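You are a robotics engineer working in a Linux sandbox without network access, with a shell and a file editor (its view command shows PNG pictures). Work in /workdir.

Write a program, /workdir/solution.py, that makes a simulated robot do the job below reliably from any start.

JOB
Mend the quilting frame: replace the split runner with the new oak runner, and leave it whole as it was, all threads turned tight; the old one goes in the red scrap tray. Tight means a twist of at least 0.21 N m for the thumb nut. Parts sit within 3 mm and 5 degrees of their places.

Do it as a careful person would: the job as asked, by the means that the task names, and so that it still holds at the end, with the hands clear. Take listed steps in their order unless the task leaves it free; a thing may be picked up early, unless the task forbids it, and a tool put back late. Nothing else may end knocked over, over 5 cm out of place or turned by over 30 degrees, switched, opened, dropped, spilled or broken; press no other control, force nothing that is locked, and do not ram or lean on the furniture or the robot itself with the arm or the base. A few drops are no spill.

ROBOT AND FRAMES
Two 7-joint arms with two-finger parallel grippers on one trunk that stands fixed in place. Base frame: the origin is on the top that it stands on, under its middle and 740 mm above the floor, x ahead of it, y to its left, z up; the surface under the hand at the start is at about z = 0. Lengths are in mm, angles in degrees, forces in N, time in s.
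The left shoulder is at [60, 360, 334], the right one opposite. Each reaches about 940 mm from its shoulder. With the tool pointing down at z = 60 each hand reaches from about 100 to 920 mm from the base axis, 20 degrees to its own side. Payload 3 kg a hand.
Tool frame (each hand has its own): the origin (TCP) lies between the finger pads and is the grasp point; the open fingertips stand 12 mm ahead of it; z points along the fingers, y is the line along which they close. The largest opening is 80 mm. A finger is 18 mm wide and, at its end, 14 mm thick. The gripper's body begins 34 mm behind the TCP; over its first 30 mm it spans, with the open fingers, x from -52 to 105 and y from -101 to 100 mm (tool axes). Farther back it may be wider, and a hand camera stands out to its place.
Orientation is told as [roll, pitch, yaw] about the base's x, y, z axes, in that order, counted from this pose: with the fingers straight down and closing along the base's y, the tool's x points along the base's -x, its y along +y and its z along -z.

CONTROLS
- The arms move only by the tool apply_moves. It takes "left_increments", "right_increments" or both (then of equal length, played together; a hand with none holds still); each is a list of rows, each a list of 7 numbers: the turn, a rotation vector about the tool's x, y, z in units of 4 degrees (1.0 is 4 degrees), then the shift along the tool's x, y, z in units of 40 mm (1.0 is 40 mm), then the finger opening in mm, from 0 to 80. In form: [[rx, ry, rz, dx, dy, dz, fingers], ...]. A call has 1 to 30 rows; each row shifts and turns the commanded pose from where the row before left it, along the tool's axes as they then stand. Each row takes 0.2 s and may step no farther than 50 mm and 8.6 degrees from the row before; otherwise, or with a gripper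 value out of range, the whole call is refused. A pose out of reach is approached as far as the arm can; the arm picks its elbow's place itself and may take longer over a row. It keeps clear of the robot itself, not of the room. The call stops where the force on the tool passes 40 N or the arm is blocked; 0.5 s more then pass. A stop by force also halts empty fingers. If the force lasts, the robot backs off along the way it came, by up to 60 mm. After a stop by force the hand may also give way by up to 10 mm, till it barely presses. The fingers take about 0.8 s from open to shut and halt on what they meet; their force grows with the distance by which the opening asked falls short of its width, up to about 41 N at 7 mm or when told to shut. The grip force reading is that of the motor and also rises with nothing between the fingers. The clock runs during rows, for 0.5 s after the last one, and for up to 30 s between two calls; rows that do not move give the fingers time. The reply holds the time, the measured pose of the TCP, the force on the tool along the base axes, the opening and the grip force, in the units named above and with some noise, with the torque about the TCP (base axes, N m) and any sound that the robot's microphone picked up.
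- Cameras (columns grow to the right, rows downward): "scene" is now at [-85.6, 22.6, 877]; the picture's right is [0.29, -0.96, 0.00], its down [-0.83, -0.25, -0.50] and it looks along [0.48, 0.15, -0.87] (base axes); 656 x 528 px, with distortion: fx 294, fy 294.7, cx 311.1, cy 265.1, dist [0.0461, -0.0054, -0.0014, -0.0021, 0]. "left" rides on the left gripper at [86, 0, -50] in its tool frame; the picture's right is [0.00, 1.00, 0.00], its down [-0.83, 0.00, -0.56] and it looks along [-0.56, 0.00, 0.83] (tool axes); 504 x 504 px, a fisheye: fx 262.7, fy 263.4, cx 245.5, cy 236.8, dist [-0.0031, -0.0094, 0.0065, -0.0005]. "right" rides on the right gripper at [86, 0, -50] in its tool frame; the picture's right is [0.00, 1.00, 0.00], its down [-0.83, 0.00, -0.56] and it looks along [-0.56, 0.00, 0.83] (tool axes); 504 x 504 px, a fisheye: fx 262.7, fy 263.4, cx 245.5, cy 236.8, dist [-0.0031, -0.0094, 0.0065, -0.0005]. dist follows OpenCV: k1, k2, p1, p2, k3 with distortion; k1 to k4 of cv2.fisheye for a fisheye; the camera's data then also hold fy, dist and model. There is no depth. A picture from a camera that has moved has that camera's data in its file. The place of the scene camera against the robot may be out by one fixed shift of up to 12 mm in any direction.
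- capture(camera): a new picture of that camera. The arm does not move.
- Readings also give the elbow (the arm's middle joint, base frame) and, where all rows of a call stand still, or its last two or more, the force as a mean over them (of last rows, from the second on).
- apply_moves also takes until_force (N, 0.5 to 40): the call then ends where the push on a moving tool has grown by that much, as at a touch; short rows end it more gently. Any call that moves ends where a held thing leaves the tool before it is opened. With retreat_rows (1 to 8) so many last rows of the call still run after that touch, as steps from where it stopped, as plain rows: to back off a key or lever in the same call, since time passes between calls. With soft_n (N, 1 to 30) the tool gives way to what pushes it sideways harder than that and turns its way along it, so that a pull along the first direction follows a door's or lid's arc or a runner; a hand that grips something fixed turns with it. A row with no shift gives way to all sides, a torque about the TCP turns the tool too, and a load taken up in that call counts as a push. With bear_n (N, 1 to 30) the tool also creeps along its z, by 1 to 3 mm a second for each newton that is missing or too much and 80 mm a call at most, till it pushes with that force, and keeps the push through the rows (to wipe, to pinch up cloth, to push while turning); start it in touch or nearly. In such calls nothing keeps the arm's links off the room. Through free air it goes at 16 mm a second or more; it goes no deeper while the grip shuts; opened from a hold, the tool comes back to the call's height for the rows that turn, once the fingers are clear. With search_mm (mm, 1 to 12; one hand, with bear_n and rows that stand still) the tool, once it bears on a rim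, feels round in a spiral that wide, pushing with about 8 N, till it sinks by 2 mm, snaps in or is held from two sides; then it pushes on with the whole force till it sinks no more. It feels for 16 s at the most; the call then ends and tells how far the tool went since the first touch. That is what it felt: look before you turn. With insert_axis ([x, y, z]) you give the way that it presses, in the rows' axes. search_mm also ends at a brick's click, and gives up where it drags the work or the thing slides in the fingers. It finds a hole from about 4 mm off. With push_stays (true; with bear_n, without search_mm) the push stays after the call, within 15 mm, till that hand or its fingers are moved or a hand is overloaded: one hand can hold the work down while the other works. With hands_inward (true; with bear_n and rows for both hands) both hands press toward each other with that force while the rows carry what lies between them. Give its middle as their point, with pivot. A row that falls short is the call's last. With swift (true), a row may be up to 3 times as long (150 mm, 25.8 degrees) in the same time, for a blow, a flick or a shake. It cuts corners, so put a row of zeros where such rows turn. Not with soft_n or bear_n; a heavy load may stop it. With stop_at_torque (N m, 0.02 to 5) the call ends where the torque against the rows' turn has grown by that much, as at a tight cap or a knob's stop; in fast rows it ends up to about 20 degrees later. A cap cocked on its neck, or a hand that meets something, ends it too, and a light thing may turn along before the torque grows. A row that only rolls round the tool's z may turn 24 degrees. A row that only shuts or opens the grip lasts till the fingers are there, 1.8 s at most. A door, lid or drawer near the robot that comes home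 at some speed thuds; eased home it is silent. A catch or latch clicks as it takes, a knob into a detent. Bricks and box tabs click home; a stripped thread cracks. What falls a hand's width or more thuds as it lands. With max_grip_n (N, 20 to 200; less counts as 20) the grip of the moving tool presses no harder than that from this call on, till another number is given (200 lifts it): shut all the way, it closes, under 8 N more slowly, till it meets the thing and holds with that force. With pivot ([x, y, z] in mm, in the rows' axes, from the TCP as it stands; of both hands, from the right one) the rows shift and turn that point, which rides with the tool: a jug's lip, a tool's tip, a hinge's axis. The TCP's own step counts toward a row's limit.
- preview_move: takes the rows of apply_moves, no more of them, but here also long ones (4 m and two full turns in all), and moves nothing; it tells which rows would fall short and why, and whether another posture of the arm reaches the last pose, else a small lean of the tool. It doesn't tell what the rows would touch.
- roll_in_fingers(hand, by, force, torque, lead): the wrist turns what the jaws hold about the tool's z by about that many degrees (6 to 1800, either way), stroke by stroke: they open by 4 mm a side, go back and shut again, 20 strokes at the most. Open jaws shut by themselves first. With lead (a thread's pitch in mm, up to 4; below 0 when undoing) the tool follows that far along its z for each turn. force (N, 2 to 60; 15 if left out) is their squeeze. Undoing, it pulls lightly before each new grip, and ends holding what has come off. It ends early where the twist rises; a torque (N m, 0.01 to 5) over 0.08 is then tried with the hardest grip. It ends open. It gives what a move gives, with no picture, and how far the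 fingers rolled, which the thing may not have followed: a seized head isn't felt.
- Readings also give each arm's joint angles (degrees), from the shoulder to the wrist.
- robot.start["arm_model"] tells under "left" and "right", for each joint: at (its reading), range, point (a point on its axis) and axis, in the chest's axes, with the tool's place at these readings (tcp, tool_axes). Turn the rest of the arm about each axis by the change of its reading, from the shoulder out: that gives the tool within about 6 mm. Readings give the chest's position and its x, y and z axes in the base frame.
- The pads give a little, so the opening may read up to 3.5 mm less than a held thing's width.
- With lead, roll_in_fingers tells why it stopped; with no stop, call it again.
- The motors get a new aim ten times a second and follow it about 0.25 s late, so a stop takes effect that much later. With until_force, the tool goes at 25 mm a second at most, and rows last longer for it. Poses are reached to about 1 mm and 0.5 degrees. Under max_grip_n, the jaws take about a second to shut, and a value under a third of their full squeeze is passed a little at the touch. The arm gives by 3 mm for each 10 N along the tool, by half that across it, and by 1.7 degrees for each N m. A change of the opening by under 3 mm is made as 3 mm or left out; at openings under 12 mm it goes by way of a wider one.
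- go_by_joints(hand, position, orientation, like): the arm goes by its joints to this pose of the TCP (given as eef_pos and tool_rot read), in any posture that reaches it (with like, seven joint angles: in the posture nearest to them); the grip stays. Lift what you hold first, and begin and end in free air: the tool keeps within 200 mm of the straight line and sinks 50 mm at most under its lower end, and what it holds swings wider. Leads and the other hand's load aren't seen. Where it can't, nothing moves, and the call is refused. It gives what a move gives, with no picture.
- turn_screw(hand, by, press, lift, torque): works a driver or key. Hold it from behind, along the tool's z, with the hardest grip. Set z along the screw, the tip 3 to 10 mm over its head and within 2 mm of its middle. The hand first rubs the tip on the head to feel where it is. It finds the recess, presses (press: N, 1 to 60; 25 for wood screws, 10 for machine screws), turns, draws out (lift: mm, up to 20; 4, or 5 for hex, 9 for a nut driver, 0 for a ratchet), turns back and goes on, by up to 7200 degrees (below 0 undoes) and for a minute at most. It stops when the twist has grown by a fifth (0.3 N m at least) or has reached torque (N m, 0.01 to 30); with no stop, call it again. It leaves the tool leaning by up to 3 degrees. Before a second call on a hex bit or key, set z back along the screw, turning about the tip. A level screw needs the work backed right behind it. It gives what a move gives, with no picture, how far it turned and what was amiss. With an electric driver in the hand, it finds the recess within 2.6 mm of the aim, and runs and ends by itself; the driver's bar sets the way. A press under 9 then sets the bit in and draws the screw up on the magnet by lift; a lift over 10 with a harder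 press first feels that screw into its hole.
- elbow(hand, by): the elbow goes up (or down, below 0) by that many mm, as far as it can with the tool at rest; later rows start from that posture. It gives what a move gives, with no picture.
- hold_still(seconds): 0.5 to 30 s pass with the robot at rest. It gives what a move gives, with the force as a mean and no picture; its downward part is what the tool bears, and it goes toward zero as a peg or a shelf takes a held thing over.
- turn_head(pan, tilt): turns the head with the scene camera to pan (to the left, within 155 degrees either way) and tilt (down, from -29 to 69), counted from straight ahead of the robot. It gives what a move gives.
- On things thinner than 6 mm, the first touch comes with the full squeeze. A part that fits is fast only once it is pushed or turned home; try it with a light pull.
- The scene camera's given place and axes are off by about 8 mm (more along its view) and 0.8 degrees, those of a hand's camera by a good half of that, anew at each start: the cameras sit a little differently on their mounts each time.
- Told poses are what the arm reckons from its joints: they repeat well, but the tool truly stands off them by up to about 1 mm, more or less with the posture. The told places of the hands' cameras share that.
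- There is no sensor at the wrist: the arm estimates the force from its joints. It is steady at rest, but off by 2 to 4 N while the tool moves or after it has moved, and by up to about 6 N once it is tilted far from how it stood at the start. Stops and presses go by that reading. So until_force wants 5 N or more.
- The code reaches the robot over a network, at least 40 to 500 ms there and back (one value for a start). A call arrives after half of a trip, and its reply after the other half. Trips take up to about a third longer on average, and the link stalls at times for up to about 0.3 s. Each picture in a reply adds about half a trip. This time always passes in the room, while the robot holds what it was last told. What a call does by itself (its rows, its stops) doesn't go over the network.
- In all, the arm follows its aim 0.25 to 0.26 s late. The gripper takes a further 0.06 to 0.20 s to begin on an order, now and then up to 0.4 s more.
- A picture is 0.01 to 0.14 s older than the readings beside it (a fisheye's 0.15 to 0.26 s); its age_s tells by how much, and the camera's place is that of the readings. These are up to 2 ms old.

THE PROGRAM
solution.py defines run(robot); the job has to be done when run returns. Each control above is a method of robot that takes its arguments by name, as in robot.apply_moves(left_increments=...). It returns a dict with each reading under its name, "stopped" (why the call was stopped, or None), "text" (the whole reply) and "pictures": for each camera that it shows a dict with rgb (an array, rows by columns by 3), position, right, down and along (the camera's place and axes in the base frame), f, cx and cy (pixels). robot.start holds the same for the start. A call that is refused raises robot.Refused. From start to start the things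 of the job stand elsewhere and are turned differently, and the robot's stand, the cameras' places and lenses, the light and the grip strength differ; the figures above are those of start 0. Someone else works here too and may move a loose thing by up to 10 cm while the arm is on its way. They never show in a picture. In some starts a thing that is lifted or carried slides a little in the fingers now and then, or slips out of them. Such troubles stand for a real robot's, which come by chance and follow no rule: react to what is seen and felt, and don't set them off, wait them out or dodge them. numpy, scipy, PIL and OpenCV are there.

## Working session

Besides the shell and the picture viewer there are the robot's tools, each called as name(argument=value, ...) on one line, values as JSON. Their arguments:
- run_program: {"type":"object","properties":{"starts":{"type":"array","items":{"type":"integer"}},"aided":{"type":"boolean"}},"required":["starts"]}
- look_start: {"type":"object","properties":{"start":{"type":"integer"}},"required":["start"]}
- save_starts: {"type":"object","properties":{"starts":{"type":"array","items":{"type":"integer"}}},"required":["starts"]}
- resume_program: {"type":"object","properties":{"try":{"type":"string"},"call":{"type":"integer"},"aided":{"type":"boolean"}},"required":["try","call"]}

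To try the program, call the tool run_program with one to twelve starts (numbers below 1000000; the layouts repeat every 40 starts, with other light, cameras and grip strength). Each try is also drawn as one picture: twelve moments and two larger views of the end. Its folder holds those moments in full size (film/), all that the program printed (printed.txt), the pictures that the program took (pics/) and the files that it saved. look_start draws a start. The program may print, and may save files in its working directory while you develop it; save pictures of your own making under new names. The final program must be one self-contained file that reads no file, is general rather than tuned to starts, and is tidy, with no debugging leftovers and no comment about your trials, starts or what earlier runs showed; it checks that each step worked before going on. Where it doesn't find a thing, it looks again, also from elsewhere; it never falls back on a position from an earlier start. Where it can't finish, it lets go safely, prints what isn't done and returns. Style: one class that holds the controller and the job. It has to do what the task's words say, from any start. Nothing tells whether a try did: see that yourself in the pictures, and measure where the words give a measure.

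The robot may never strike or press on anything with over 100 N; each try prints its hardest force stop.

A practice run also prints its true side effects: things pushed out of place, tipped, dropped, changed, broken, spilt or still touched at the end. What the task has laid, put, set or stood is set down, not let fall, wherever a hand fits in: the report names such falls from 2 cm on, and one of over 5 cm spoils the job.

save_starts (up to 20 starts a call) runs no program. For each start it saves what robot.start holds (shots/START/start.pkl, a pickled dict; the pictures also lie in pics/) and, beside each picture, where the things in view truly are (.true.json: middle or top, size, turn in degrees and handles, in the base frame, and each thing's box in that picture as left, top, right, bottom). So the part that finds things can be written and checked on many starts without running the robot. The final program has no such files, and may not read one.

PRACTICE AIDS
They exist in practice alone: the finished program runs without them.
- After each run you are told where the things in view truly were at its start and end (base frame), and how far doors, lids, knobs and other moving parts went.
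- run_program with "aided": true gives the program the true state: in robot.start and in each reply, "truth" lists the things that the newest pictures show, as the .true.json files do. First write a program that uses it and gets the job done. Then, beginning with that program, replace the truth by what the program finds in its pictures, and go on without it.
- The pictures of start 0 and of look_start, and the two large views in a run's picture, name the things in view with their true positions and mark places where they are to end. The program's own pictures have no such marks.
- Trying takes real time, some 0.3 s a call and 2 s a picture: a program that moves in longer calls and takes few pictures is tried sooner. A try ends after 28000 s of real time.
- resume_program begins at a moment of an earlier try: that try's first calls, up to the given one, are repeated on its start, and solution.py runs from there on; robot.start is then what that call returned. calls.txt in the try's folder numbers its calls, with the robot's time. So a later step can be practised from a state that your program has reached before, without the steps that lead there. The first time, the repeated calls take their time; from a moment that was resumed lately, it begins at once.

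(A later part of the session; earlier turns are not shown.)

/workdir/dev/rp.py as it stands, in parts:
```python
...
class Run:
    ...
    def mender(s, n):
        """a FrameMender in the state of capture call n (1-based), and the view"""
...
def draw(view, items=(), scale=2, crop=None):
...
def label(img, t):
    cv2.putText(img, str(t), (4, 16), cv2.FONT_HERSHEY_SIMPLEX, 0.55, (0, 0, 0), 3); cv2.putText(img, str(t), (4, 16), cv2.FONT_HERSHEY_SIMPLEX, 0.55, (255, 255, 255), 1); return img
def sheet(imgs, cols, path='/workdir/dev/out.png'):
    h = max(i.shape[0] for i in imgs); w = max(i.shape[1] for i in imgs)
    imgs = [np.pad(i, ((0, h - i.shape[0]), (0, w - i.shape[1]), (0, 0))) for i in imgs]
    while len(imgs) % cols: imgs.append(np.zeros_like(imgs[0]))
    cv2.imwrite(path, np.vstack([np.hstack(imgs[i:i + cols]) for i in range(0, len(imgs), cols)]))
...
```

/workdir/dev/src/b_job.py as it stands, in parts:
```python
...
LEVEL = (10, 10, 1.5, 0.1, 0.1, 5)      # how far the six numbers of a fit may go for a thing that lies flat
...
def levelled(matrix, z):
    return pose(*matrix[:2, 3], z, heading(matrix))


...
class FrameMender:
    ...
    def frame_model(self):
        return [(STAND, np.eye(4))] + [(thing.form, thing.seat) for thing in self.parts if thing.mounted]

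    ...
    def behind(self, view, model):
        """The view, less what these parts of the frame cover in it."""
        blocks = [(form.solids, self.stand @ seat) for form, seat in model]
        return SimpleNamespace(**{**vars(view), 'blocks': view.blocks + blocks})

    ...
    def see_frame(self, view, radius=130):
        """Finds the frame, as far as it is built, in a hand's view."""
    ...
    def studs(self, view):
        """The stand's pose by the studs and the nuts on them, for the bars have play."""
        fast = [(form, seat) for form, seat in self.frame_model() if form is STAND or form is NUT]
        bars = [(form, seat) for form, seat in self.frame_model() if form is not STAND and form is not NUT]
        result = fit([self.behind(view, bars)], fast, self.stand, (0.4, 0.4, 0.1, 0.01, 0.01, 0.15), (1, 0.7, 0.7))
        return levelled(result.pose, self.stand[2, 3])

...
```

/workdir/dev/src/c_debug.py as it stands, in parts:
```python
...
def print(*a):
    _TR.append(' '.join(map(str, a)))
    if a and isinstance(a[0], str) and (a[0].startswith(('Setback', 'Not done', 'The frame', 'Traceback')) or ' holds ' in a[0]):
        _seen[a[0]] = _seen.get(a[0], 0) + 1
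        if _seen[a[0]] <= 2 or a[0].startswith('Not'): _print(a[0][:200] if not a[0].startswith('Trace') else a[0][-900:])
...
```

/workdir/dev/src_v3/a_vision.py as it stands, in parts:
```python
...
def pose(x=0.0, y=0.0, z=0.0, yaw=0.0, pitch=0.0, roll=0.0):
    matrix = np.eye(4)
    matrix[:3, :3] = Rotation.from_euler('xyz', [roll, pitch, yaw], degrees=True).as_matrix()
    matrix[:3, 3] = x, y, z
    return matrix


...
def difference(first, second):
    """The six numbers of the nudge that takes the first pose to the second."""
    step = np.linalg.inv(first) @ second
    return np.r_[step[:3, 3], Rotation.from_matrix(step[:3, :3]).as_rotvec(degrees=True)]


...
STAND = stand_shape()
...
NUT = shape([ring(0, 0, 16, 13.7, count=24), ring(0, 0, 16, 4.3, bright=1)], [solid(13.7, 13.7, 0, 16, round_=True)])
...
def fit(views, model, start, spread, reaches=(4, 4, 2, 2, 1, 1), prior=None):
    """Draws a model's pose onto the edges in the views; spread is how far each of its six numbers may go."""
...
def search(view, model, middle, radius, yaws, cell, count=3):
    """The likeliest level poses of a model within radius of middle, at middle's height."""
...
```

```bash
cd /workdir/runs; grep -a -v -E "stroke|recognise|redness" 012_start67/trace.txt | cut -c1-260 | sed -n 1,135p
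```

```text
    4.3 #3   >calibrate right
   32.1 #18  calibrate -> True 
   32.1 #18  >survey
   39.9 #20   see_loose view scrap tray 480 90 -> True 
   39.9 #20   see_loose view new runner 480 90 -> False 
   39.9 #20   >sight new runner
   46.4 #23    see_loose view new runner 280 90 -> False 
   51.9 #26    see_loose view new runner 280 90 -> False 
   57.5 #29    see_loose view new runner 280 90 -> False 
   63.7 #32    see_loose view new runner 280 90 -> False 
   68.7 #35    see_loose view new runner 280 90 -> False 
   73.0 #38    see_loose view new runner 280 90 -> False 
   77.8 #40    see_loose view new runner 480 90 -> True 
   77.8 #40    >calibrate left
  102.7 #55    calibrate -> True 
  108.8 #58    see_loose view new runner 280 90 -> True 
  108.8 #58   sight -> view 
  108.8 #58  survey -> None 
  108.8 #58  plan_slides f -> [[0,30],[1,-90]] 
  108.8 #58  >slide 0 30
  125.0 #63   see_frame view -> True (216.6 165.8 0.2 y22.9)
  125.0 #63   see_mounted view stretcher 1 [1,1,0.10,0.05] -> fit(331.8 214.6 68.1 y112.9) s0.88 n101 d0.17 
  134.5 #73   settle right (331.8 214.6 99.1 y112.9) -> None [-0.02 -0.4  -0.    0.23  0.24  0.01]
  137.0 #74   touch_down right 83.14 8.00 -> 82.74 (331.7 214.6 82.7 y112.8) F[0.8, -0.4, 1.8] w43.9
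  141.4 #77   >sight
  146.8 #81    see_frame view 250 -> True (243.1 177.3 -0.2 y22.6)
  146.8 #81   sight -> view 
  146.8 #81  slide -> None 
  146.8 #81  >slide 1 -90
  150.3 #85   see_frame view -> True (242.3 178.3 -0.1 y22.6)
  150.3 #85   see_mounted view split runner [1,1,0.10,0.05] -> fit(272.3 106.3 50.0 y22.6) s0.87 n165 d0.25 
  153.2 #89   see_frame view -> True (242.6 178.3 -0.0 y22.6)
  153.2 #89   see_mounted view split runner [1,1,0.10,0.05] -> fit(272.6 106.3 50.0 y22.6) s0.88 n166 d0.21 
  155.2 #90   settle right (272.6 106.3 85.0 y22.6) -> None [-0.02  0.18 -0.33 -0.16  0.12 -0.04]
  157.8 #91   touch_down right 68.98 8.00 -> 69.31 (272.5 106.0 69.3 y22.7) F[0.6, -0.7, 1.6] w43.9
  163.6 #94   >sight
  167.4 #98    see_frame view 250 -> True (277.5 94.8 0.1 y22.6)
  167.4 #98   sight -> view 
  167.4 #98  slide -> None 
  167.4 #98  >survey
  170.9 #100  see_loose view scrap tray 480 90 -> True 
  170.9 #100  see_loose view new runner 480 90 -> True 
  170.9 #100 survey -> None 
  170.9 #100 keep_spot stretcher 1 -> None (557.5 274.8 0.0 y-112.4)
  170.9 #100 keep_spot stretcher 2 -> None (577.5 534.8 0.0 y112.6)
  170.9 #100 keep_spot thumb nut 1 -> None (497.5 294.8 0.0 y0.0)
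  170.9 #100 keep_spot thumb nut 2 -> None (-162.5 134.8 0.0 y0.0)
  170.9 #100 keep_spot thumb nut 3 -> None (337.5 -65.2 0.0 y0.0)
  170.9 #100 keep_spot thumb nut 4 -> None (657.5 374.8 0.0 y0.0)
  170.9 #100 >transfer thumb nut 1 spot
  170.9 #100  >take thumb nut 1 spot
  170.9 #100   keep_spot thumb nut 1 -> None (497.5 294.8 0.0 y0.0)
  185.7 #104   see_frame view -> True (278.8 94.0 -0.2 y22.6)
  185.7 #104   see_mounted view thumb nut 1 [1,1,0.10,0.05] -> fit(364.3 214.0 81.8 y22.6) s0.80 n40 d0.17 
  187.3 #105   settle left (364.3 214.0 114.8 y-30.0) -> None [ 0.12  0.21 -0.18 -0.14 -0.18  0.02]
  190.1 #106   touch_down left 96.77 8.00 -> 96.05 (363.9 213.8 96.0 y-30.0) F[0.4, 0.2, 1.2] w43.9
  251.0 #117    see_mounted view thumb nut 1 [2,2,1,0.10] -> fit(363.5 214.7 89.7 y22.6) s0.84 n26 d0.79 
  251.0 #117   unscrew left thumb nut 1 -> None (363.6 214.3 105.8 y82.5) F[0.5, 0.1, 1.4] w27.0
  252.1 #119   follow view thumb nut 1 -> None [  0.06   0.16 -15.96  -0.     0.     0.  ] looks [  0.24   0.15 -16.03  -0.06  -0.09   0.  ]
  254.6 #121  take -> left 
  254.6 #121  >lay_down left spot
  254.6 #121   keep_spot thumb nut 1 -> None (498.8 314.0 0.0 y0.0)
  257.8 #124   follow view thumb nut 1 -> None [  0.06   0.16 -15.96  -0.     0.     0.  ] looks [  0.24   0.15 -16.03  -0.06  -0.09   0.  ]
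  263.4 #127   let_go left 0 -> None (499.6 313.8 84.4 y74.9) F[0.1, -0.3, 1.4] w34.1
Setback: thumb nut 1 slipped out of the fingers.
  263.4 #127 >transfer thumb nut 1 spot
  263.4 #127  >take thumb nut 1 spot
  263.4 #127   >find_lost thumb nut 1
  266.9 #131    see_frame view 30 -> True (278.3 93.9 -0.3 y22.7)
  275.3 #134    see_frame view 30 -> True (279.0 94.0 0.4 y22.7)
  275.3 #134   find_lost -> None 
  275.3 #134   keep_spot thumb nut 1 -> None (499.0 314.0 0.0 y0.0)
  280.3 #137   see_loose view thumb nut 1 -> True 
  284.2 #141   see_loose view thumb nut 1 -> True 
  288.5 #145   settle left (499.5 314.0 33.6 y180.0) -> None [ 0.25  0.05 -0.12 -0.12  0.31  0.  ]
  291.3 #146   touch_down left 15.61 8.00 -> 16.03 (500.0 314.4 16.0 y-180.0) F[0.6, 0.2, 0.6] w43.9
  293.4 #149   follow view thumb nut 1 -> None [  0.26   0.06 -15.22  -0.11   0.41   0.  ] looks [  0.49   0.02 -15.32  -0.08   0.25   0.  ]
  296.1 #151   !! apply_moves stopped in row 3 (left hand): the held thing left the tool; the commanded pose is now the measured one []
  297.3 #152   let_go left 0 -> None (500.1 313.7 98.6 y-180.0) F[0.9, -0.7, 0.7] w34.1
Setback: thumb nut 1 slipped out of the fingers.
  297.3 #152 >transfer thumb nut 1 spot
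  297.3 #152  >take thumb nut 1 spot
  297.3 #152   >find_lost thumb nut 1
  300.7 #156    see_frame view 30 -> True (278.7 94.2 0.4 y22.7)
  305.1 #159    see_frame view 30 -> True (278.0 94.3 -0.1 y22.6)
  305.1 #159   find_lost -> None 
  305.1 #159   keep_spot thumb nut 1 -> None (498.0 314.3 0.0 y0.0)
  311.6 #162   see_loose view thumb nut 1 -> True 
  315.4 #166   see_loose view thumb nut 1 -> True 
  318.9 #169   settle left (499.2 315.1 33.9 y-90.0) -> None [ 0.27 -0.04  0.42 -0.03  0.02  0.  ]
  321.6 #170   touch_down left 15.91 8.00 -> 15.60 (498.7 315.0 15.6 y-90.0) F[0.7, -0.5, 0.3] w43.9
  324.2 #173   follow view thumb nut 1 -> None [ -0.25   0.2  -14.94  -0.03   0.13   0.  ] looks [ -0.07   0.06 -15.12  -0.05   0.51   0.  ]
  327.3 #175  take -> left 
  327.3 #175  >lay_down left spot
  327.3 #175   keep_spot thumb nut 1 -> None (498.0 314.3 0.0 y0.0)
  330.0 #178   follow view thumb nut 1 -> None [ -0.25   0.2  -14.94  -0.03   0.13   0.  ] looks [ -0.07   0.06 -15.12  -0.05   0.51   0.  ]
  339.2 #181   touch_down left 8.94 -> 15.49 (498.0 314.1 15.5 y-104.8) F[0.1, -0.1, 1.7] w26.9
  340.2 #182   let_go left 0.00 -> None (498.0 314.1 15.5 y-104.8) F[0.1, -0.1, 1.7] w34.8
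  342.4 #185   see_loose view thumb nut 1 40 -> True 
  342.4 #185  lay_down -> None 
  342.4 #185 transfer -> None 
  342.4 #185 >transfer thumb nut 2 spot
  342.4 #185  >take thumb nut 2 spot
  342.4 #185   keep_spot thumb nut 2 -> None (-162.0 134.3 0.0 y0.0)
  349.2 #190   see_frame view -> True (278.4 94.3 0.3 y22.6)
  349.2 #190   see_mounted view thumb nut 2 [1,1,0.10,0.05] -> fit(424.1 70.3 82.3 y22.6) s0.76 n38 d0.20 
  353.3 #194   settle left (424.1 70.3 115.3 y-150.0) -> None [-0.07 -0.23  0.47  0.32  0.24  0.04]
  355.9 #195   touch_down left 97.30 8.00 -> 97.73 (423.9 70.6 97.7 y-150.0) F[-0.1, 0.7, 1.7] w43.9
  414.6 #206    see_mounted view thumb nut 2 [2,2,1,0.10] -> fit(424.1 71.2 89.9 y22.6) s0.84 n24 d0.77 
  414.6 #206   unscrew left thumb nut 2 -> None (424.0 70.8 105.8 y75.6) F[1.2, -0.5, 0.5] w26.5
  415.7 #208   follow view thumb nut 2 -> None [  0.03   0.01 -15.7   -0.     0.     0.  ] looks [  0.19   0.02 -15.81  -0.02   0.35   0.  ]
  418.3 #210  take -> left 
  418.3 #210  >lay_down left spot
  418.3 #210   keep_spot thumb nut 2 -> None (-161.6 134.3 0.0 y0.0)
REFUSED go_by_joints {'hand': 'left', 'position': [-332.2736466477939, -39.45340245868522, 150.0], 'orientation': [0.0, 0.0, -20.325977907767623], 'like': [134.48056019051128, 17.32045065401838, 0.0, 125.23139907126495, 0.0, 37.44815027471668, 114.154582282743
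REFUSED go_by_joints {'hand': 'left', 'position': [-332.2736466477939, -39.45340245868522, 210.0], 'orientation': [0.0, 0.0, -20.325977907767623], 'like': [134.48056019051128, 11.002233787840552, 0.0, 123.80067528300096, 0.0, 45.19709092915848, 114.15458228274
REFUSED go_by_joints {'hand': 'left', 'position': [-332.2736466477939, -39.45340245868522, 270.0], 'orientation': [0.0, 0.0, -20.325977907767623], 'like': [134.48056019051128, 5.946008675416408, 0.0, 120.76067580012486, 0.0, 53.293315524458734, 114.15458228274
Setback: the left arm found no way.
  418.3 #210 >transfer thumb nut 2 spot
  418.3 #210  >lay_down left spot
  418.3 #210   keep_spot thumb nut 2 -> None (-161.6 134.3 0.0 y0.0)
REFUSED go_by_joints {'hand': 'left', 'position': [-332.2736466477939, -39.45340245868522, 150.0], 'orientation': [0.0, 0.0, -20.325977907767623], 'like': [134.48056019051128, 17.32045065401838, 0.0, 125.23139907126495, 0.0, 37.44815027471668, 114.154582282743
REFUSED go_by_joints {'hand': 'left', 'position': [-332.2736466477939, -39.45340245868522, 210.0], 'orientation': [0.0, 0.0, -20.325977907767623], 'like': [134.48056019051128, 11.002233787840552, 0.0, 123.80067528300096, 0.0, 45.19709092915848, 114.15458228274
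REFUSED go_by_joints {'hand': 'left', 'position': [-332.2736466477939, -39.45340245868522, 270.0], 'orientation': [0.0, 0.0, -20.325977907767623], 'like': [134.48056019051128, 5.946008675416408, 0.0, 120.76067580012486, 0.0, 53.293315524458734, 114.15458228274
Setback: the left arm found no way.
  418.3 #210 >transfer thumb nut 2 spot
  418.3 #210  >lay_down left spot
  418.3 #210   keep_spot thumb nut 2 -> None (-161.6 134.3 0.0 y0.0)
REFUSED go_by_joints {'hand': 'left', 'position': [-332.2736466477939, -39.45340245868522, 150.0], 'orientation': [0.0, 0.0, -20.325977907767623], 'like': [134.48056019051128, 17.32045065401838, 0.0, 125.23139907126495, 0.0, 37.44815027471668, 114.154582282743
REFUSED go_by_joints {'hand': 'left', 'position': [-332.2736466477939, -39.45340245868522, 210.0], 'orientation': [0.0, 0.0, -20.325977907767623], 'like': [134.48056019051128, 11.002233787840552, 0.0, 123.80067528300096, 0.0, 45.19709092915848, 114.15458228274
REFUSED go_by_joints {'hand': 'left', 'position': [-332.2736466477939, -39.45340245868522, 270.0], 'orientation': [0.0, 0.0, -20.325977907767623], 'like': [134.48056019051128, 5.946008675416408, 0.0, 120.76067580012486, 0.0, 53.293315524458734, 114.15458228274
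Setback: the left arm found no way.
  418.3 #210 >transfer thumb nut 2 spot
  418.3 #210  >lay_down left spot
  418.3 #210   keep_spot thumb nut 2 -> None (-161.6 134.3 0.0 y0.0)
```

```bash
cd /workdir/runs; grep -a -v -E "stroke|recognise|redness" 012_start72/trace.txt | cut -c1-230 | awk '/>transfer stretcher 2 spot/{f=1} f' | sed -n 1,150p
```

```text
  629.1 #254 >transfer stretcher 2 spot
  629.1 #254  >take stretcher 2 spot
  629.1 #254   keep_spot stretcher 2 -> None (520.2 -189.6 0.0 y172.0)
  638.8 #259   see_frame view -> True (319.8 -9.8 0.3 y37.0)
  638.8 #259   see_mounted view stretcher 2 [1,1,0.10,0.05] -> fit(220.0 -85.2 68.3 y127.0) s0.89 n165 d0.12 
  651.5 #269   settle right (220.0 -85.2 99.3 y127.0) -> None [ 0.17 -0.02  0.15 -0.1   0.02 -0.19]
  654.2 #270   touch_down right 83.30 8.00 -> 83.05 (219.4 -85.4 83.0 y127.2) F[0.2, 0.0, -0.5] w44.0
  657.4 #273   follow view stretcher 2 -> None [ -0.18   0.27 -14.42  -0.17  -0.23  -0.26] looks [ -0.2    0.25 -14.38  -0.26  -0.27  -0.26]
  661.6 #275  take -> right 
  661.6 #275  >lay_down right spot
  661.6 #275   keep_spot stretcher 2 -> None (519.8 -189.8 0.0 y172.0)
  667.3 #278   follow view stretcher 2 -> None [ -0.02   0.32 -14.57  -0.1   -0.13  -0.19] looks [ -0.04   0.3  -14.53  -0.19  -0.16  -0.19]
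  676.8 #281   touch_down right 8.57 -> 32.82 (520.2 -190.0 32.8 y172.3) F[0.4, 0.6, 0.2] w26.9
  677.9 #283   follow view stretcher 2 -> None [ -0.02   0.32 -14.57  -0.1   -0.13  -0.19] looks [ -0.04   0.3  -14.53  -0.19  -0.16  -0.19]
  680.2 #284   touch_down right 8.57 9.00 -> 32.43 (520.3 -189.6 32.4 y172.3) F[0.6, 0.0, 1.3] w26.9
Setback: there was no bare ground under stretcher 2.
  682.1 #285 >transfer stretcher 2 spot
  682.1 #285  >lay_down right spot
  682.1 #285   keep_spot stretcher 2 -> None (359.8 -269.8 0.0 y172.0)
  688.0 #288   follow view stretcher 2 -> None [ -0.02   0.32 -14.57  -0.1   -0.13  -0.19] looks [ -0.04   0.3  -14.53  -0.19  -0.16  -0.19]
  698.7 #291   touch_down right 8.57 -> 14.71 (360.2 -270.1 14.7 y172.3) F[-0.2, 0.2, -1.1] w26.9
  700.1 #292   let_go right 0.00 -> None (360.2 -270.1 14.6 y172.3) F[-0.1, 0.1, -0.8] w35.0
  702.8 #295   see_loose view stretcher 2 40 -> True 
  702.8 #295  lay_down -> None 
  702.8 #295 transfer -> None 
  702.8 #295 >transfer split runner tray
  702.8 #295  >take split runner tray
  711.2 #300   see_frame view -> True (320.1 -10.1 0.4 y37.0)
  711.2 #300   see_mounted view split runner [1,1,0.10,0.05] -> fit(367.0 -72.5 50.4 y37.0) s0.89 n194 d0.20 
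  715.3 #304   see_frame view -> True (320.2 -9.9 0.4 y36.9)
  715.3 #304   see_mounted view split runner [1,1,0.10,0.05] -> fit(367.1 -72.4 50.3 y37.0) s0.88 n187 d0.21 
  717.6 #305   settle right (367.1 -72.4 85.3 y-143.0) -> None [ 0.02  0.08 -0.51  0.01  0.25 -0.08]
  720.6 #306   touch_down right 69.34 8.00 -> 68.85 (367.2 -72.4 68.9 y-143.0) F[0.1, 0.0, 0.4] w44.0
  723.3 #309   follow view split runner -> None [  0.18  -0.3  -18.54   0.16  -0.14  -0.03] looks [  0.18  -0.2  -18.45   0.48  -0.06  -0.04]
  728.4 #311  take -> right 
  728.4 #311  >lay_down right tray
  733.3 #314   follow view split runner -> None [  0.18  -0.3  -18.54   0.16  -0.14  -0.03] looks [  0.18  -0.2  -18.45   0.48  -0.06  -0.04]
  733.3 #314   see_loose view scrap tray -> False 
  736.7 #317   follow view split runner -> None [  0.18  -0.3  -18.54   0.16  -0.14  -0.03] looks [  0.18  -0.2  -18.45   0.48  -0.06  -0.04]
  736.7 #317   see_loose view scrap tray -> False 
  739.9 #320   follow view split runner -> None [  0.18  -0.3  -18.54   0.16  -0.14  -0.03] looks [  0.18  -0.2  -18.45   0.48  -0.06  -0.04]
  739.9 #320   see_loose view scrap tray -> True 
  744.4 #323   follow view split runner -> None [  0.18  -0.3  -18.54   0.16  -0.14  -0.03] looks [  0.18  -0.2  -18.45   0.48  -0.06  -0.04]
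  754.8 #326   touch_down right 16.54 -> 22.96 (719.7 21.3 23.0 y95.9) F[0.2, 0.5, 0.6] w29.5
  756.1 #327   let_go right 3.99 -> None (719.5 21.0 22.8 y95.9) F[1.1, 0.9, 0.0] w37.5
  758.7 #330   see_loose view split runner 40 -> True 
  758.7 #330  lay_down -> None 
  758.7 #330 transfer -> None 
  758.7 #330 >transfer new runner seat
  758.7 #330  >take new runner seat
  765.7 #335   see_loose view new runner -> True 
  770.6 #339   see_loose view new runner -> True 
  775.7 #343   see_loose view new runner -> True 
  782.9 #348   settle right (549.7 -69.4 35.2 y83.3) -> None [ 0.15 -0.14  0.16 -0.02 -0.12  0.06]
  785.6 #349   touch_down right 19.16 8.00 -> 18.50 (550.0 -69.3 18.5 y83.3) F[-0.1, 0.1, -0.6] w44.5
  788.6 #352   follow view new runner -> None [ -0.13   0.28 -18.64   0.11  -0.28  -0.  ] looks [ -0.12   0.35 -18.63   0.35  -0.32  -0.  ]
  792.7 #354  take -> right 
  792.7 #354  >put_on right
  796.8 #357   follow view new runner -> None [ -0.13   0.28 -18.64   0.11  -0.28  -0.  ] looks [ -0.12   0.35 -18.63   0.35  -0.32  -0.  ]
  796.8 #357   see_frame view -> True (320.2 -10.4 1.6 y37.0)
  796.8 #357   studs view -> (320.3 -10.5 1.6 y37.0) [ 0.01 -0.07  0.    0.    0.    0.01]
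  801.8 #361   follow view new runner -> None [ -0.13   0.28 -18.64   0.11  -0.28  -0.  ] looks [ -0.12   0.35 -18.63   0.35  -0.32  -0.  ]
  801.8 #361   see_frame view -> True (319.2 -9.7 0.3 y36.7)
  813.6 #371   settle right (367.6 -72.8 120.2 y37.0) -> None [-0.24  0.05 -0.57  0.01  0.02 -0.29]
  816.4 #372   touch_down right 106.20 -> 106.07 (367.1 -72.4 106.1 y37.2) F[1.1, -0.2, -1.7] w29.5
  818.6 #374   settle right (367.6 -72.8 106.2 y37.0) -> None [ 0.03  0.09  0.43 -0.09  0.02  0.01]
  820.6 #375   touch_down right 65.20 5.00 -> 100.87 (368.0 -72.7 100.9 y37.0) F[0.9, -0.9, -0.5] w29.5
  822.2 #376   touch_down right 65.20 8.00 -> 100.77 (368.1 -72.6 100.8 y37.0) F[-0.3, -0.1, -0.8] w29.5
Setback: new runner did not go onto the studs.
  823.9 #377 >transfer new runner seat
  823.9 #377  >put_on right
  828.3 #381   follow view new runner -> None [ -0.13   0.28 -18.64   0.11  -0.28  -0.  ] looks [ -0.12   0.35 -18.63   0.35  -0.32  -0.  ]
  828.3 #381   see_frame view -> True (320.1 -10.6 1.4 y37.1)
  828.3 #381   studs view -> (320.2 -10.8 1.4 y37.1) [-0.01 -0.22  0.    0.    0.    0.02]
  833.7 #385   follow view new runner -> None [ -0.13   0.28 -18.64   0.11  -0.28  -0.  ] looks [ -0.12   0.35 -18.63   0.35  -0.32  -0.  ]
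  833.7 #385   see_frame view -> True (319.4 -10.0 0.2 y36.7)
  839.9 #390   settle right (367.4 -72.9 120.1 y37.1) -> None [ 0.08 -0.24 -0.05  0.12  0.25 -0.13]
  842.4 #391   touch_down right 106.07 -> 105.92 (367.0 -73.4 105.9 y37.2) F[-0.1, 1.0, -1.8] w29.5
  849.1 #397   settle right (367.4 -72.9 106.1 y37.1) -> None [-0.03  0.1   0.05 -0.08  0.05 -0.13]
  852.0 #398   touch_down right 65.07 5.00 -> 93.31 (367.4 -72.5 93.3 y37.2) F[0.3, 0.9, -2.1] w29.5
  853.8 #399   touch_down right 65.07 8.00 -> 91.01 (367.6 -72.5 91.0 y37.2) F[1.0, 0.2, -2.6] w29.5
Setback: new runner did not go onto the studs.
  855.9 #400 >transfer new runner seat
  855.9 #400  >put_on right
  860.2 #404   follow view new runner -> None [ -1.01   0.39 -18.56   0.48   3.44  -0.09] looks [ -1.     0.46 -18.55   0.72   3.4   -0.1 ]
  860.2 #404   see_frame view -> True (319.4 -12.0 0.4 y37.0)
  860.2 #404   studs view -> (319.4 -12.0 0.4 y37.0) [-0.    0.01  0.    0.    0.   -0.  ]
  865.6 #408   follow view new runner -> None [ -1.01   0.39 -18.56   0.48   3.44  -0.09] looks [ -1.     0.46 -18.55   0.72   3.4   -0.1 ]
  865.6 #408   see_frame view -> True (318.7 -12.1 0.3 y36.8)
  877.5 #418   settle right (366.5 -74.9 119.0 y37.1) -> None [ 0.49  0.02  0.24 -0.21  0.33  0.31]
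  880.0 #419   touch_down right 104.95 -> 104.98 (366.5 -74.9 105.0 y36.8) F[0.1, -0.5, -1.3] w29.5
  891.1 #429   settle right (366.5 -74.9 105.0 y37.1) -> None [-0.33  0.99 -0.5   0.16 -0.37 -0.09]
  893.6 #430   touch_down right 63.95 5.00 -> 96.78 (367.0 -75.2 96.8 y37.4) F[-0.1, -0.5, -1.4] w29.5
  895.9 #431   touch_down right 63.95 8.00 -> 91.48 (367.7 -74.6 91.5 y37.4) F[-0.3, 0.4, -0.1] w29.5
Setback: new runner did not go onto the studs.
  898.4 #432 >transfer new runner seat
  898.4 #432  >put_on right
  902.6 #436   follow view new runner -> None [ -1.96   0.43 -19.59   0.12   7.44  -0.3 ] looks [ -1.96   0.5  -19.59   0.37   7.4   -0.31]
  902.6 #436   see_frame view -> False (318.7 -12.1 0.3 y36.8)
  906.4 #439   follow view new runner -> None [ -1.96   0.43 -19.59   0.12   7.44  -0.3 ] looks [ -1.96   0.5  -19.59   0.37   7.4   -0.31]
  906.4 #439   see_frame view -> False (318.7 -12.1 0.3 y36.8)
  909.8 #442   follow view new runner -> None [ -1.96   0.43 -19.59   0.12   7.44  -0.3 ] looks [ -1.96   0.5  -19.59   0.37   7.4   -0.31]
  909.8 #442   see_frame view -> False (318.7 -12.1 0.3 y36.8)
  913.3 #445   follow view new runner -> None [ -1.96   0.43 -19.59   0.12   7.44  -0.3 ] looks [ -1.96   0.5  -19.59   0.37   7.4   -0.31]
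  913.3 #445   see_frame view -> False (318.7 -12.1 0.3 y36.8)
  916.8 #448   follow view new runner -> None [ -1.96   0.43 -19.59   0.12   7.44  -0.3 ] looks [ -1.96   0.5  -19.59   0.37   7.4   -0.31]
  916.8 #448   see_frame view -> False (318.7 -12.1 0.3 y36.8)
  920.5 #451   follow view new runner -> None [ -1.96   0.43 -19.59   0.12   7.44  -0.3 ] looks [ -1.96   0.5  -19.59   0.37   7.4   -0.31]
  920.5 #451   see_frame view -> False (318.7 -12.1 0.3 y36.8)
Setback: the place for new runner was not found.
  920.5 #451 >transfer new runner seat
  920.5 #451  >put_on right
  924.6 #454   follow view new runner -> None [ -1.91   0.44 -19.75   0.03   7.27  -0.38] looks [ -1.9    0.52 -19.74   0.27   7.23  -0.4 ]
  924.6 #454   see_frame view -> False (318.7 -12.1 0.3 y36.8)
  928.2 #457   follow view new runner -> None [ -1.91   0.44 -19.75   0.03   7.27  -0.38] looks [ -1.9    0.52 -19.74   0.27   7.23  -0.4 ]
  928.2 #457   see_frame view -> False (318.7 -12.1 0.3 y36.8)
  931.6 #460   follow view new runner -> None [ -1.91   0.44 -19.75   0.03   7.27  -0.38] looks [ -1.9    0.52 -19.74   0.27   7.23  -0.4 ]
  931.6 #460   see_frame view -> False (318.7 -12.1 0.3 y36.8)
  934.9 #463   follow view new runner -> None [ -1.91   0.44 -19.75   0.03   7.27  -0.38] looks [ -1.9    0.52 -19.74   0.27   7.23  -0.4 ]
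  934.9 #463   see_frame view -> False (318.7 -12.1 0.3 y36.8)
  938.3 #466   follow view new runner -> None [ -1.91   0.44 -19.75   0.03   7.27  -0.38] looks [ -1.9    0.52 -19.74   0.27   7.23  -0.4 ]
  938.3 #466   see_frame view -> False (318.7 -12.1 0.3 y36.8)
  941.6 #469   follow view new runner -> None [ -1.91   0.44 -19.75   0.03   7.27  -0.38] looks [ -1.9    0.52 -19.74   0.27   7.23  -0.4 ]
  941.6 #469   see_frame view -> False (318.7 -12.1 0.3 y36.8)
Setback: the place for new runner was not found.
  941.6 #469 >transfer new runner seat
  941.6 #469  >put_on right
  945.7 #472   follow view new runner -> None [ -1.9    0.43 -19.86  -0.12   7.14  -0.46] looks [ -1.89   0.5  -19.85   0.12   7.1   -0.47]
  945.7 #472   see_frame view -> False (318.7 -12.1 0.3 y36.8)
  949.9 #475   follow view new runner -> None [ -1.9    0.43 -19.86  -0.12   7.14  -0.46] looks [ -1.89   0.5  -19.85   0.12   7.1   -0.47]
  949.9 #475   see_frame view -> False (318.7 -12.1 0.3 y36.8)
  953.6 #478   follow view new runner -> None [ -1.9    0.43 -19.86  -0.12   7.14  -0.46] looks [ -1.89   0.5  -19.85   0.12   7.1   -0.47]
  953.6 #478   see_frame view -> False (318.7 -12.1 0.3 y36.8)
  956.9 #481   follow view new runner -> None [ -1.9    0.43 -19.86  -0.12   7.14  -0.46] looks [ -1.89   0.5  -19.85   0.12   7.1   -0.47]
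  956.9 #481   see_frame view -> False (318.7 -12.1 0.3 y36.8)
  960.5 #484   follow view new runner -> None [ -1.9    0.43 -19.86  -0.12   7.14  -0.46] looks [ -1.89   0.5  -19.85   0.12   7.1   -0.47]
  960.5 #484   see_frame view -> False (318.7 -12.1 0.3 y36.8)
  964.3 #487   follow view new runner -> None [ -1.9    0.43 -19.86  -0.12   7.14  -0.46] looks [ -1.89   0.5  -19.85   0.12   7.1   -0.47]
  964.3 #487   see_frame view -> False (318.7 -12.1 0.3 y36.8)
Setback: the place for new runner was not found.
  964.3 #487 >transfer new runner seat
  964.3 #487  >put_on right
  968.7 #490   follow view new runner -> None [ -1.9    0.43 -19.86  -0.12   7.14  -0.46] looks [ -1.89   0.5  -19.85   0.12   7.1   -0.47]
  968.7 #490   see_frame view -> False (318.7 -12.1 0.3 y36.8)
  972.1 #493   follow view new runner -> None [ -1.9    0.43 -19.86  -0.12   7.14  -0.46] looks [ -1.89   0.5  -19.85   0.12   7.1   -0.47]
  972.1 #493   see_frame view -> False (318.7 -12.1 0.3 y36.8)
  975.6 #496   follow view new runner -> None [ -1.9    0.43 -19.86  -0.12   7.14  -0.46] looks [ -1.89   0.5  -19.85   0.12   7.1   -0.47]
  975.6 #496   see_frame view -> False (318.7 -12.1 0.3 y36.8)
  979.2 #499   follow view new runner -> None [ -1.9    0.43 -19.86  -0.12   7.14  -0.46] looks [ -1.89   0.5  -19.85   0.12   7.1   -0.47]
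  979.2 #499   see_frame view -> False (318.7 -12.1 0.3 y36.8)
```

```bash
cd /workdir/dev; cat > t.py <<'EOF'
from rp import *
R=Run('012_start72')
ims=[]
for n in (357,361,404,408,436,439):
    m,v=R.mender(n)
    ims.append(label(draw(v,[],1),n))
sheet(ims,3)
for n in range(427,437):
    name,k,d,_=R.calls[n-1]
    print(n,name,{a:(np.array(b).sum(0) if 'incr' in a else b) for a,b in k.items() if a!='like'},d.get('right_eef_pos'),d.get('right_tool_rot'),d.get('right_contact_force'),d.get('right_ft_torque'),d.get('stopped'))
EOF
python3 t.py
```

```text
427 apply_moves {'right_increments': array([ 0.03, -0.01, -0.03, -0.  , -0.  , -0.  ,  0.  ])} [366.2, -75.0, 104.8] [-0.3, -3.4, 36.9] [-0.2, -0.2, -1.3] [0.06, 0.0, 0.06] None
428 apply_moves {'right_increments': array([ 0.03, -0.01, -0.03, -0.  , -0.  , -0.  ,  0.  ])} [366.2, -75.0, 104.8] [-0.3, -3.4, 36.9] [0.0, -0.2, -1.3] [0.02, 0.02, 0.07] None
429 apply_moves {'right_increments': array([ 0.03, -0.01, -0.03, -0.  , -0.  , -0.  ,  0.  ])} [367.1, -75.7, 105.5] [-0.7, -3.1, 37.2] [-0.4, 0.7, -1.7] [-0.08, 0.16, -0.13] None
430 apply_moves {'right_increments': array([0.  , 0.  , 0.  , 0.06, 0.01, 1.04, 0.  ]), 'until_force': 5.0} [366.8, -75.4, 96.8] [-0.7, -3.0, 37.4] [-0.1, -0.5, -1.4] [-0.03, 0.13, 0.09] stopped in row 7 (right hand): the force on the tool changed by as much as was asked; the commanded pose now lies on the row's line, as far along as the tool got
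431 apply_moves {'right_increments': array([0.  , 0.  , 0.  , 0.04, 0.01, 0.82, 0.  ]), 'until_force': 8.0} [367.5, -74.8, 91.5] [-0.5, -3.2, 37.4] [-0.3, 0.4, -0.1] [-0.1, 0.03, 0.03] stopped in row 7 (right hand): the force on the tool changed by as much as was asked; the commanded pose now lies on the row's line, as far along as the tool got
432 apply_moves {'right_increments': array([ 0.  ,  0.  ,  0.  , -0.04, -0.01, -0.73,  0.  ])} [367.4, -76.0, 120.2] [-0.9, -3.3, 37.3] [0.7, 1.3, -9.5] [-0.72, -0.2, 0.04] None
433 apply_moves {'right_increments': array([ 0.  ,  0.  ,  0.  , -0.04, -0.01, -0.74,  0.  ])} [366.2, -75.7, 149.7] [-0.8, -3.4, 37.4] [-0.4, 1.3, -9.6] [-0.6, -0.36, 0.02] None
434 go_by_joints {'hand': 'right', 'position': [293.4557275249527, 21.180405101683164, 150.0], 'orientation': [0.0, 0.0, 36.85820426486203]} [293.5, 21.1, 150.3] [0.1, -0.1, 37.0] [-0.6, 1.1, -9.3] [-0.56, -0.38, 0.03] None
435 apply_moves {'right_increments': array([0., 0., 0., 0., 0., 0., 0.])} [293.9, 20.6, 150.1] [0.1, -0.1, 37.0] [-0.5, 1.1, -9.2] [-0.5, -0.34, 0.02] None
436 capture {'camera': 'right'} None None None None None
```

View /workdir/dev/out.png

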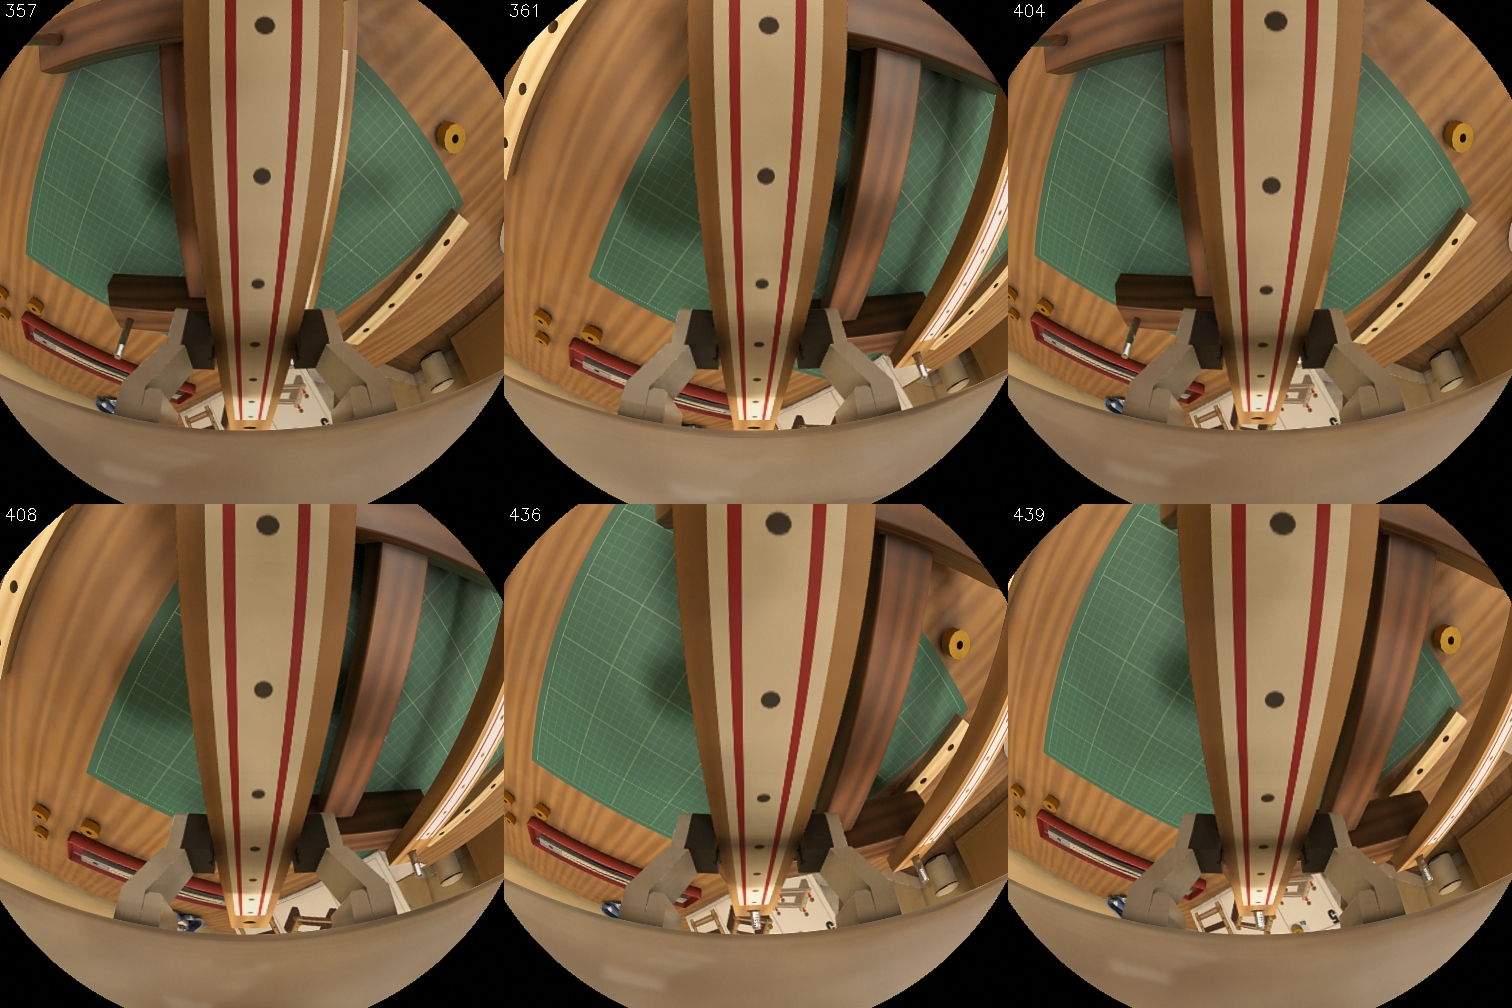

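```bash
cd /workdir/dev; cat > t.py <<'EOF'
from rp import *
import re,sys
def studs2(m,views,start,spread):
    fast=[(f,s) for f,s in m.frame_model() if f is STAND or f is NUT]; bars=[(f,s) for f,s in m.frame_model() if f is not STAND and f is not NUT]
    m.stand=start
    r=fit([m.behind(v,bars) for v in views],fast,start,spread,(1,.7,.7)); return levelled(r.pose,r.pose[2,3])
rows={}
for run in sys.argv[1:]:
    R=Run(run); L=open(R.dir+'/trace.txt',errors='ignore').read().split('\n')
    for i,l in enumerate(L):
        if '>put_on' not in l: continue
        blk=[]
        for x in L[i+1:]:
            if 'Setback' in x or 'put_on ->' in x: blk.append(x); break
            blk.append(x)
        if 'Setback' in blk[-1]: continue
        sf=[int(re.search(r'#(\d+)',x).group(1)) for x in blk if 'see_frame' in x and 'True' in x]
        if len(sf)!=3: continue
        name=re.search(r'follow view (.*?) ->',''.join(blk)).group(1)
        m3,v3=R.mender(sf[2]); m3.see_frame(v3); T=m3.studs(v3)
        m1,v1=R.mender(sf[0]); m2,v2=R.mender(sf[1])
        h=v1.name; t=m1.held[h]
        for m,v in ((m1,v1),(m2,v2)): v.blocks.append((t.form.solids,v.hand@m.held[h].grip))
        m1.see_frame(v1); A0=m1.stand; A=m1.studs(v1)
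        B0=fit([v1,v2],m1.frame_model(),A0,LEVEL,(2,1,1)).pose; B0=levelled(B0,B0[2,3]); B=studs2(m1,[v1,v2],B0,(.4,.4,.1,.01,.01,.15))
        C0=fit([v1],m1.frame_model(),levelled(A0,0),(10,10,.05,.1,.1,5),(2,1,1)).pose; C0=levelled(C0,C0[2,3]); C=studs2(m1,[v1],C0,(.4,.4,.1,.01,.01,.15))
        e=[difference(T@t.seat,X@t.seat)[[0,1,2,5]] for X in (A,B,C)]
        rows.setdefault(name.split()[0],[]).append(np.concatenate(e))
        if t.form is not NUT: print(run,h,name,*e,flush=True)
for k,v in rows.items(): print(k,len(v),'mean',np.mean(v,0),'\n   rms',np.sqrt(np.mean(np.square(v),0)))
EOF
python3 t.py 012_start{66,68,69,70,71,73,74,75,76,77} 010_start{54,55,58,61,65}
```

```text
012_start66 right new runner [ 0.09  0.1  -0.1   0.02] [-0.04  0.31  0.1   0.02] [ 0.1   0.09 -0.07  0.02]
012_start66 right stretcher 1 [-0.38  0.31 -0.1  -0.15] [-0.24  0.18 -0.04 -0.11] [-0.39  0.31 -0.11 -0.15]
012_start66 left stretcher 2 [-0.39 -0.2   0.14  0.12] [-0.27 -0.26  0.07  0.1 ] [-0.38 -0.2   0.09  0.12]
012_start68 left new runner [-0.13 -0.18  0.17  0.01] [-0.05  0.1   0.18  0.12] [-0.   -0.33 -0.71 -0.09]
012_start68 left stretcher 1 [-0.23  0.13 -0.42 -0.13] [-0.18  0.17 -0.27 -0.13] [-0.18  0.16 -0.72 -0.13]
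012_start68 left stretcher 2 [-0.7  -0.35  0.3   0.11] [-0.66 -0.33  0.23  0.1 ] [-0.64 -0.23 -0.    0.08]
012_start69 left new runner [-0.24 -0.39  0.23 -0.19] [-0.47 -0.3   0.26 -0.05] [-0.26 -0.44 -0.07 -0.2 ]
012_start69 right stretcher 1 [-0.    0.15  0.37  0.06] [0.18 0.19 0.34 0.09] [-0.01  0.25  0.02  0.04]
012_start69 right stretcher 2 [ 0.28  0.28  0.48 -0.01] [ 0.26  0.32  0.43 -0.03] [ 0.39  0.47 -0.06 -0.06]
012_start70 right new runner [ 0.5  -0.57  0.74  0.03] [ 0.45  0.09 -0.37  0.02] [ 0.53 -0.14 -0.77  0.01]
012_start70 right stretcher 1 [ 0.21  0.23 -0.12  0.1 ] [ 0.28  0.28 -0.26  0.1 ] [ 0.24  0.26 -0.46  0.11]
012_start70 right stretcher 2 [0.01 0.33 0.   0.01] [ 0.03  0.32 -0.03  0.  ] [ 0.09  0.4  -0.41  0.01]
012_start71 left new runner [-0.29 -0.96 -0.05 -0.06] [-0.29 -0.62  0.49  0.04] [-0.29 -0.97 -0.11 -0.07]
012_start71 right stretcher 1 [ 0.13 -0.14 -0.29  0.03] [-0.05 -0.2  -0.17 -0.01] [ 0.13 -0.13 -0.33  0.03]
012_start71 left stretcher 2 [-0.18  0.4   0.2   0.09] [-0.14  0.41  0.09  0.1 ] [-0.18  0.46  0.04  0.1 ]
012_start73 left new runner [-0.25  0.26 -0.37 -0.16] [-0.7   0.61 -0.7   0.13] [-0.25  0.26 -0.37 -0.15]
012_start73 left stretcher 1 [-0.42 -0.11  0.11 -0.12] [-0.45 -0.1   0.   -0.12] [-0.42 -0.13  0.14 -0.12]
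012_start73 right stretcher 2 [ 0.28  0.58  0.14 -0.1 ] [ 0.27  0.55  0.07 -0.1 ] [ 0.33  0.6  -0.13 -0.09]
012_start74 right new runner [ 0.56 -0.17 -0.09 -0.04] [ 0.54 -0.1  -0.06 -0.05] [ 0.56 -0.11 -0.25 -0.03]
012_start74 right stretcher 1 [ 0.03 -0.24  0.26 -0.03] [ 0.07 -0.26 -0.01 -0.03] [ 0.03 -0.25  0.19 -0.03]
012_start74 right stretcher 2 [ 0.03 -0.03  0.18  0.11] [-0.06 -0.17  0.02  0.13] [ 0.03 -0.02  0.22  0.1 ]
012_start75 right new runner [ 0.8  -0.08 -0.08 -0.01] [0.67 0.15 0.05 0.11] [ 0.74 -0.16  0.25 -0.03]
012_start75 right stretcher 1 [-0.22 -0.17 -0.22  0.  ] [-0.1  -0.1   0.2   0.01] [-0.24 -0.22  0.41  0.01]
012_start75 right stretcher 2 [-0.51  0.06  1.02  0.05] [-0.44  0.02  0.92  0.03] [-0.52  0.06  1.19  0.05]
012_start76 right new runner [-0.03 -0.29  0.3  -0.04] [-0.1  -0.24  0.3  -0.04] [-0.02 -0.32 -0.15 -0.06]
012_start76 right stretcher 1 [0.15 0.31 0.15 0.05] [0.19 0.35 0.19 0.05] [0.11 0.32 0.1  0.04]
012_start76 right stretcher 2 [-0.34 -0.02  0.33  0.01] [-0.36 -0.02  0.23 -0.01] [-0.34 -0.06  0.14  0.  ]
012_start77 left new runner [ 0.2   0.02 -0.28  0.06] [ 0.33  0.21 -0.31 -0.04] [ 0.18  0.02 -0.28  0.07]
012_start77 left stretcher 1 [ 0.56 -0.19 -0.11  0.  ] [ 0.36 -0.29  0.14 -0.04] [ 0.58 -0.26  0.24  0.  ]
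012_start77 left stretcher 2 [-0.25  0.1   0.23  0.21] [-0.32  0.1   0.19  0.2 ] [-0.19  0.15 -0.08  0.2 ]
010_start54 left new runner [ 0.33 -0.31  0.26  0.02] [ 0.16 -0.28  0.64  0.02] [ 0.31 -0.23 -0.05  0.04]
010_start54 right stretcher 1 [ 0.09 -0.07  0.23  0.08] [ 0.16 -0.02  0.32  0.08] [ 0.08 -0.05  0.21  0.09]
010_start54 right stretcher 2 [ 0.05 -0.38 -0.38 -0.06] [-0.16 -0.46 -0.36 -0.02] [-0.12 -0.42 -0.13 -0.03]
010_start55 right new runner [-0.34 -0.42  0.27  0.2 ] [-0.48 -0.25  0.38  0.16] [-0.34 -0.41  0.12  0.2 ]
010_start55 right stretcher 1 [ 0.1   0.26 -0.35 -0.09] [ 0.17  0.16 -0.33 -0.06] [ 0.1   0.18 -0.26 -0.08]
010_start55 right stretcher 2 [-0.08  0.32 -0.    0.2 ] [-0.14  0.28 -0.07  0.2 ] [-0.13  0.3   0.28  0.19]
010_start58 left new runner [ 0.08  0.11 -1.47  0.03] [-0.28  0.48 -0.37 -0.08] [ 0.07  0.36 -0.4  -0.03]
010_start58 left stretcher 1 [-0.04  0.85  0.14  0.04] [-0.13  0.9   0.03  0.03] [-0.05  0.88  0.09  0.05]
010_start58 left stretcher 2 [-0.51 -0.21  0.14  0.04] [-0.46 -0.19  0.04  0.07] [-0.48 -0.14 -0.16  0.04]
010_start61 left new runner [ 0.4  -0.23  0.03  0.07] [ 0.19 -0.03  0.16  0.17] [ 0.44 -0.33 -0.32  0.12]
010_start61 left stretcher 1 [-0.02 -0.11 -0.44 -0.05] [-0.15 -0.1  -0.56 -0.06] [ 0.12 -0.05 -0.67 -0.03]
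010_start61 left stretcher 2 [ 0.11 -0.59  0.21 -0.15] [ 0.2  -0.59  0.11 -0.15] [ 0.1  -0.51  0.05 -0.14]
010_start65 left new runner [ 0.64 -0.28 -0.15 -0.09] [ 0.38  0.07 -0.13  0.11] [ 0.65 -0.31 -0.24 -0.09]
010_start65 left stretcher 1 [0.44 0.13 0.34 0.1 ] [0.37 0.15 0.24 0.1 ] [0.47 0.18 0.12 0.11]
010_start65 left stretcher 2 [ 0.65  0.07  0.19 -0.1 ] [ 0.7   0.03  0.23 -0.1 ] [ 0.63  0.11  0.05 -0.09]
new 15 mean [ 0.15 -0.23 -0.04 -0.01  0.02  0.01  0.04  0.04  0.16 -0.2  -0.23 -0.02] 
   rms [0.39 0.37 0.47 0.09 0.4  0.31 0.36 0.09 0.39 0.37 0.35 0.1 ]
stretcher 30 mean [-0.04  0.06  0.09  0.01 -0.04  0.04  0.07  0.01 -0.03  0.08  0.    0.01] 
   rms [0.32 0.3  0.31 0.1  0.3  0.31 0.28 0.09 0.32 0.32 0.34 0.09]
thumb 56 mean [ 0.08  0.04  0.01  0.02  0.06  0.06  0.07  0.02  0.07  0.04 -0.02  0.03] 
   rms [0.31 0.31 0.2  0.07 0.4  0.37 0.19 0.08 0.39 0.32 0.29 0.08]
```

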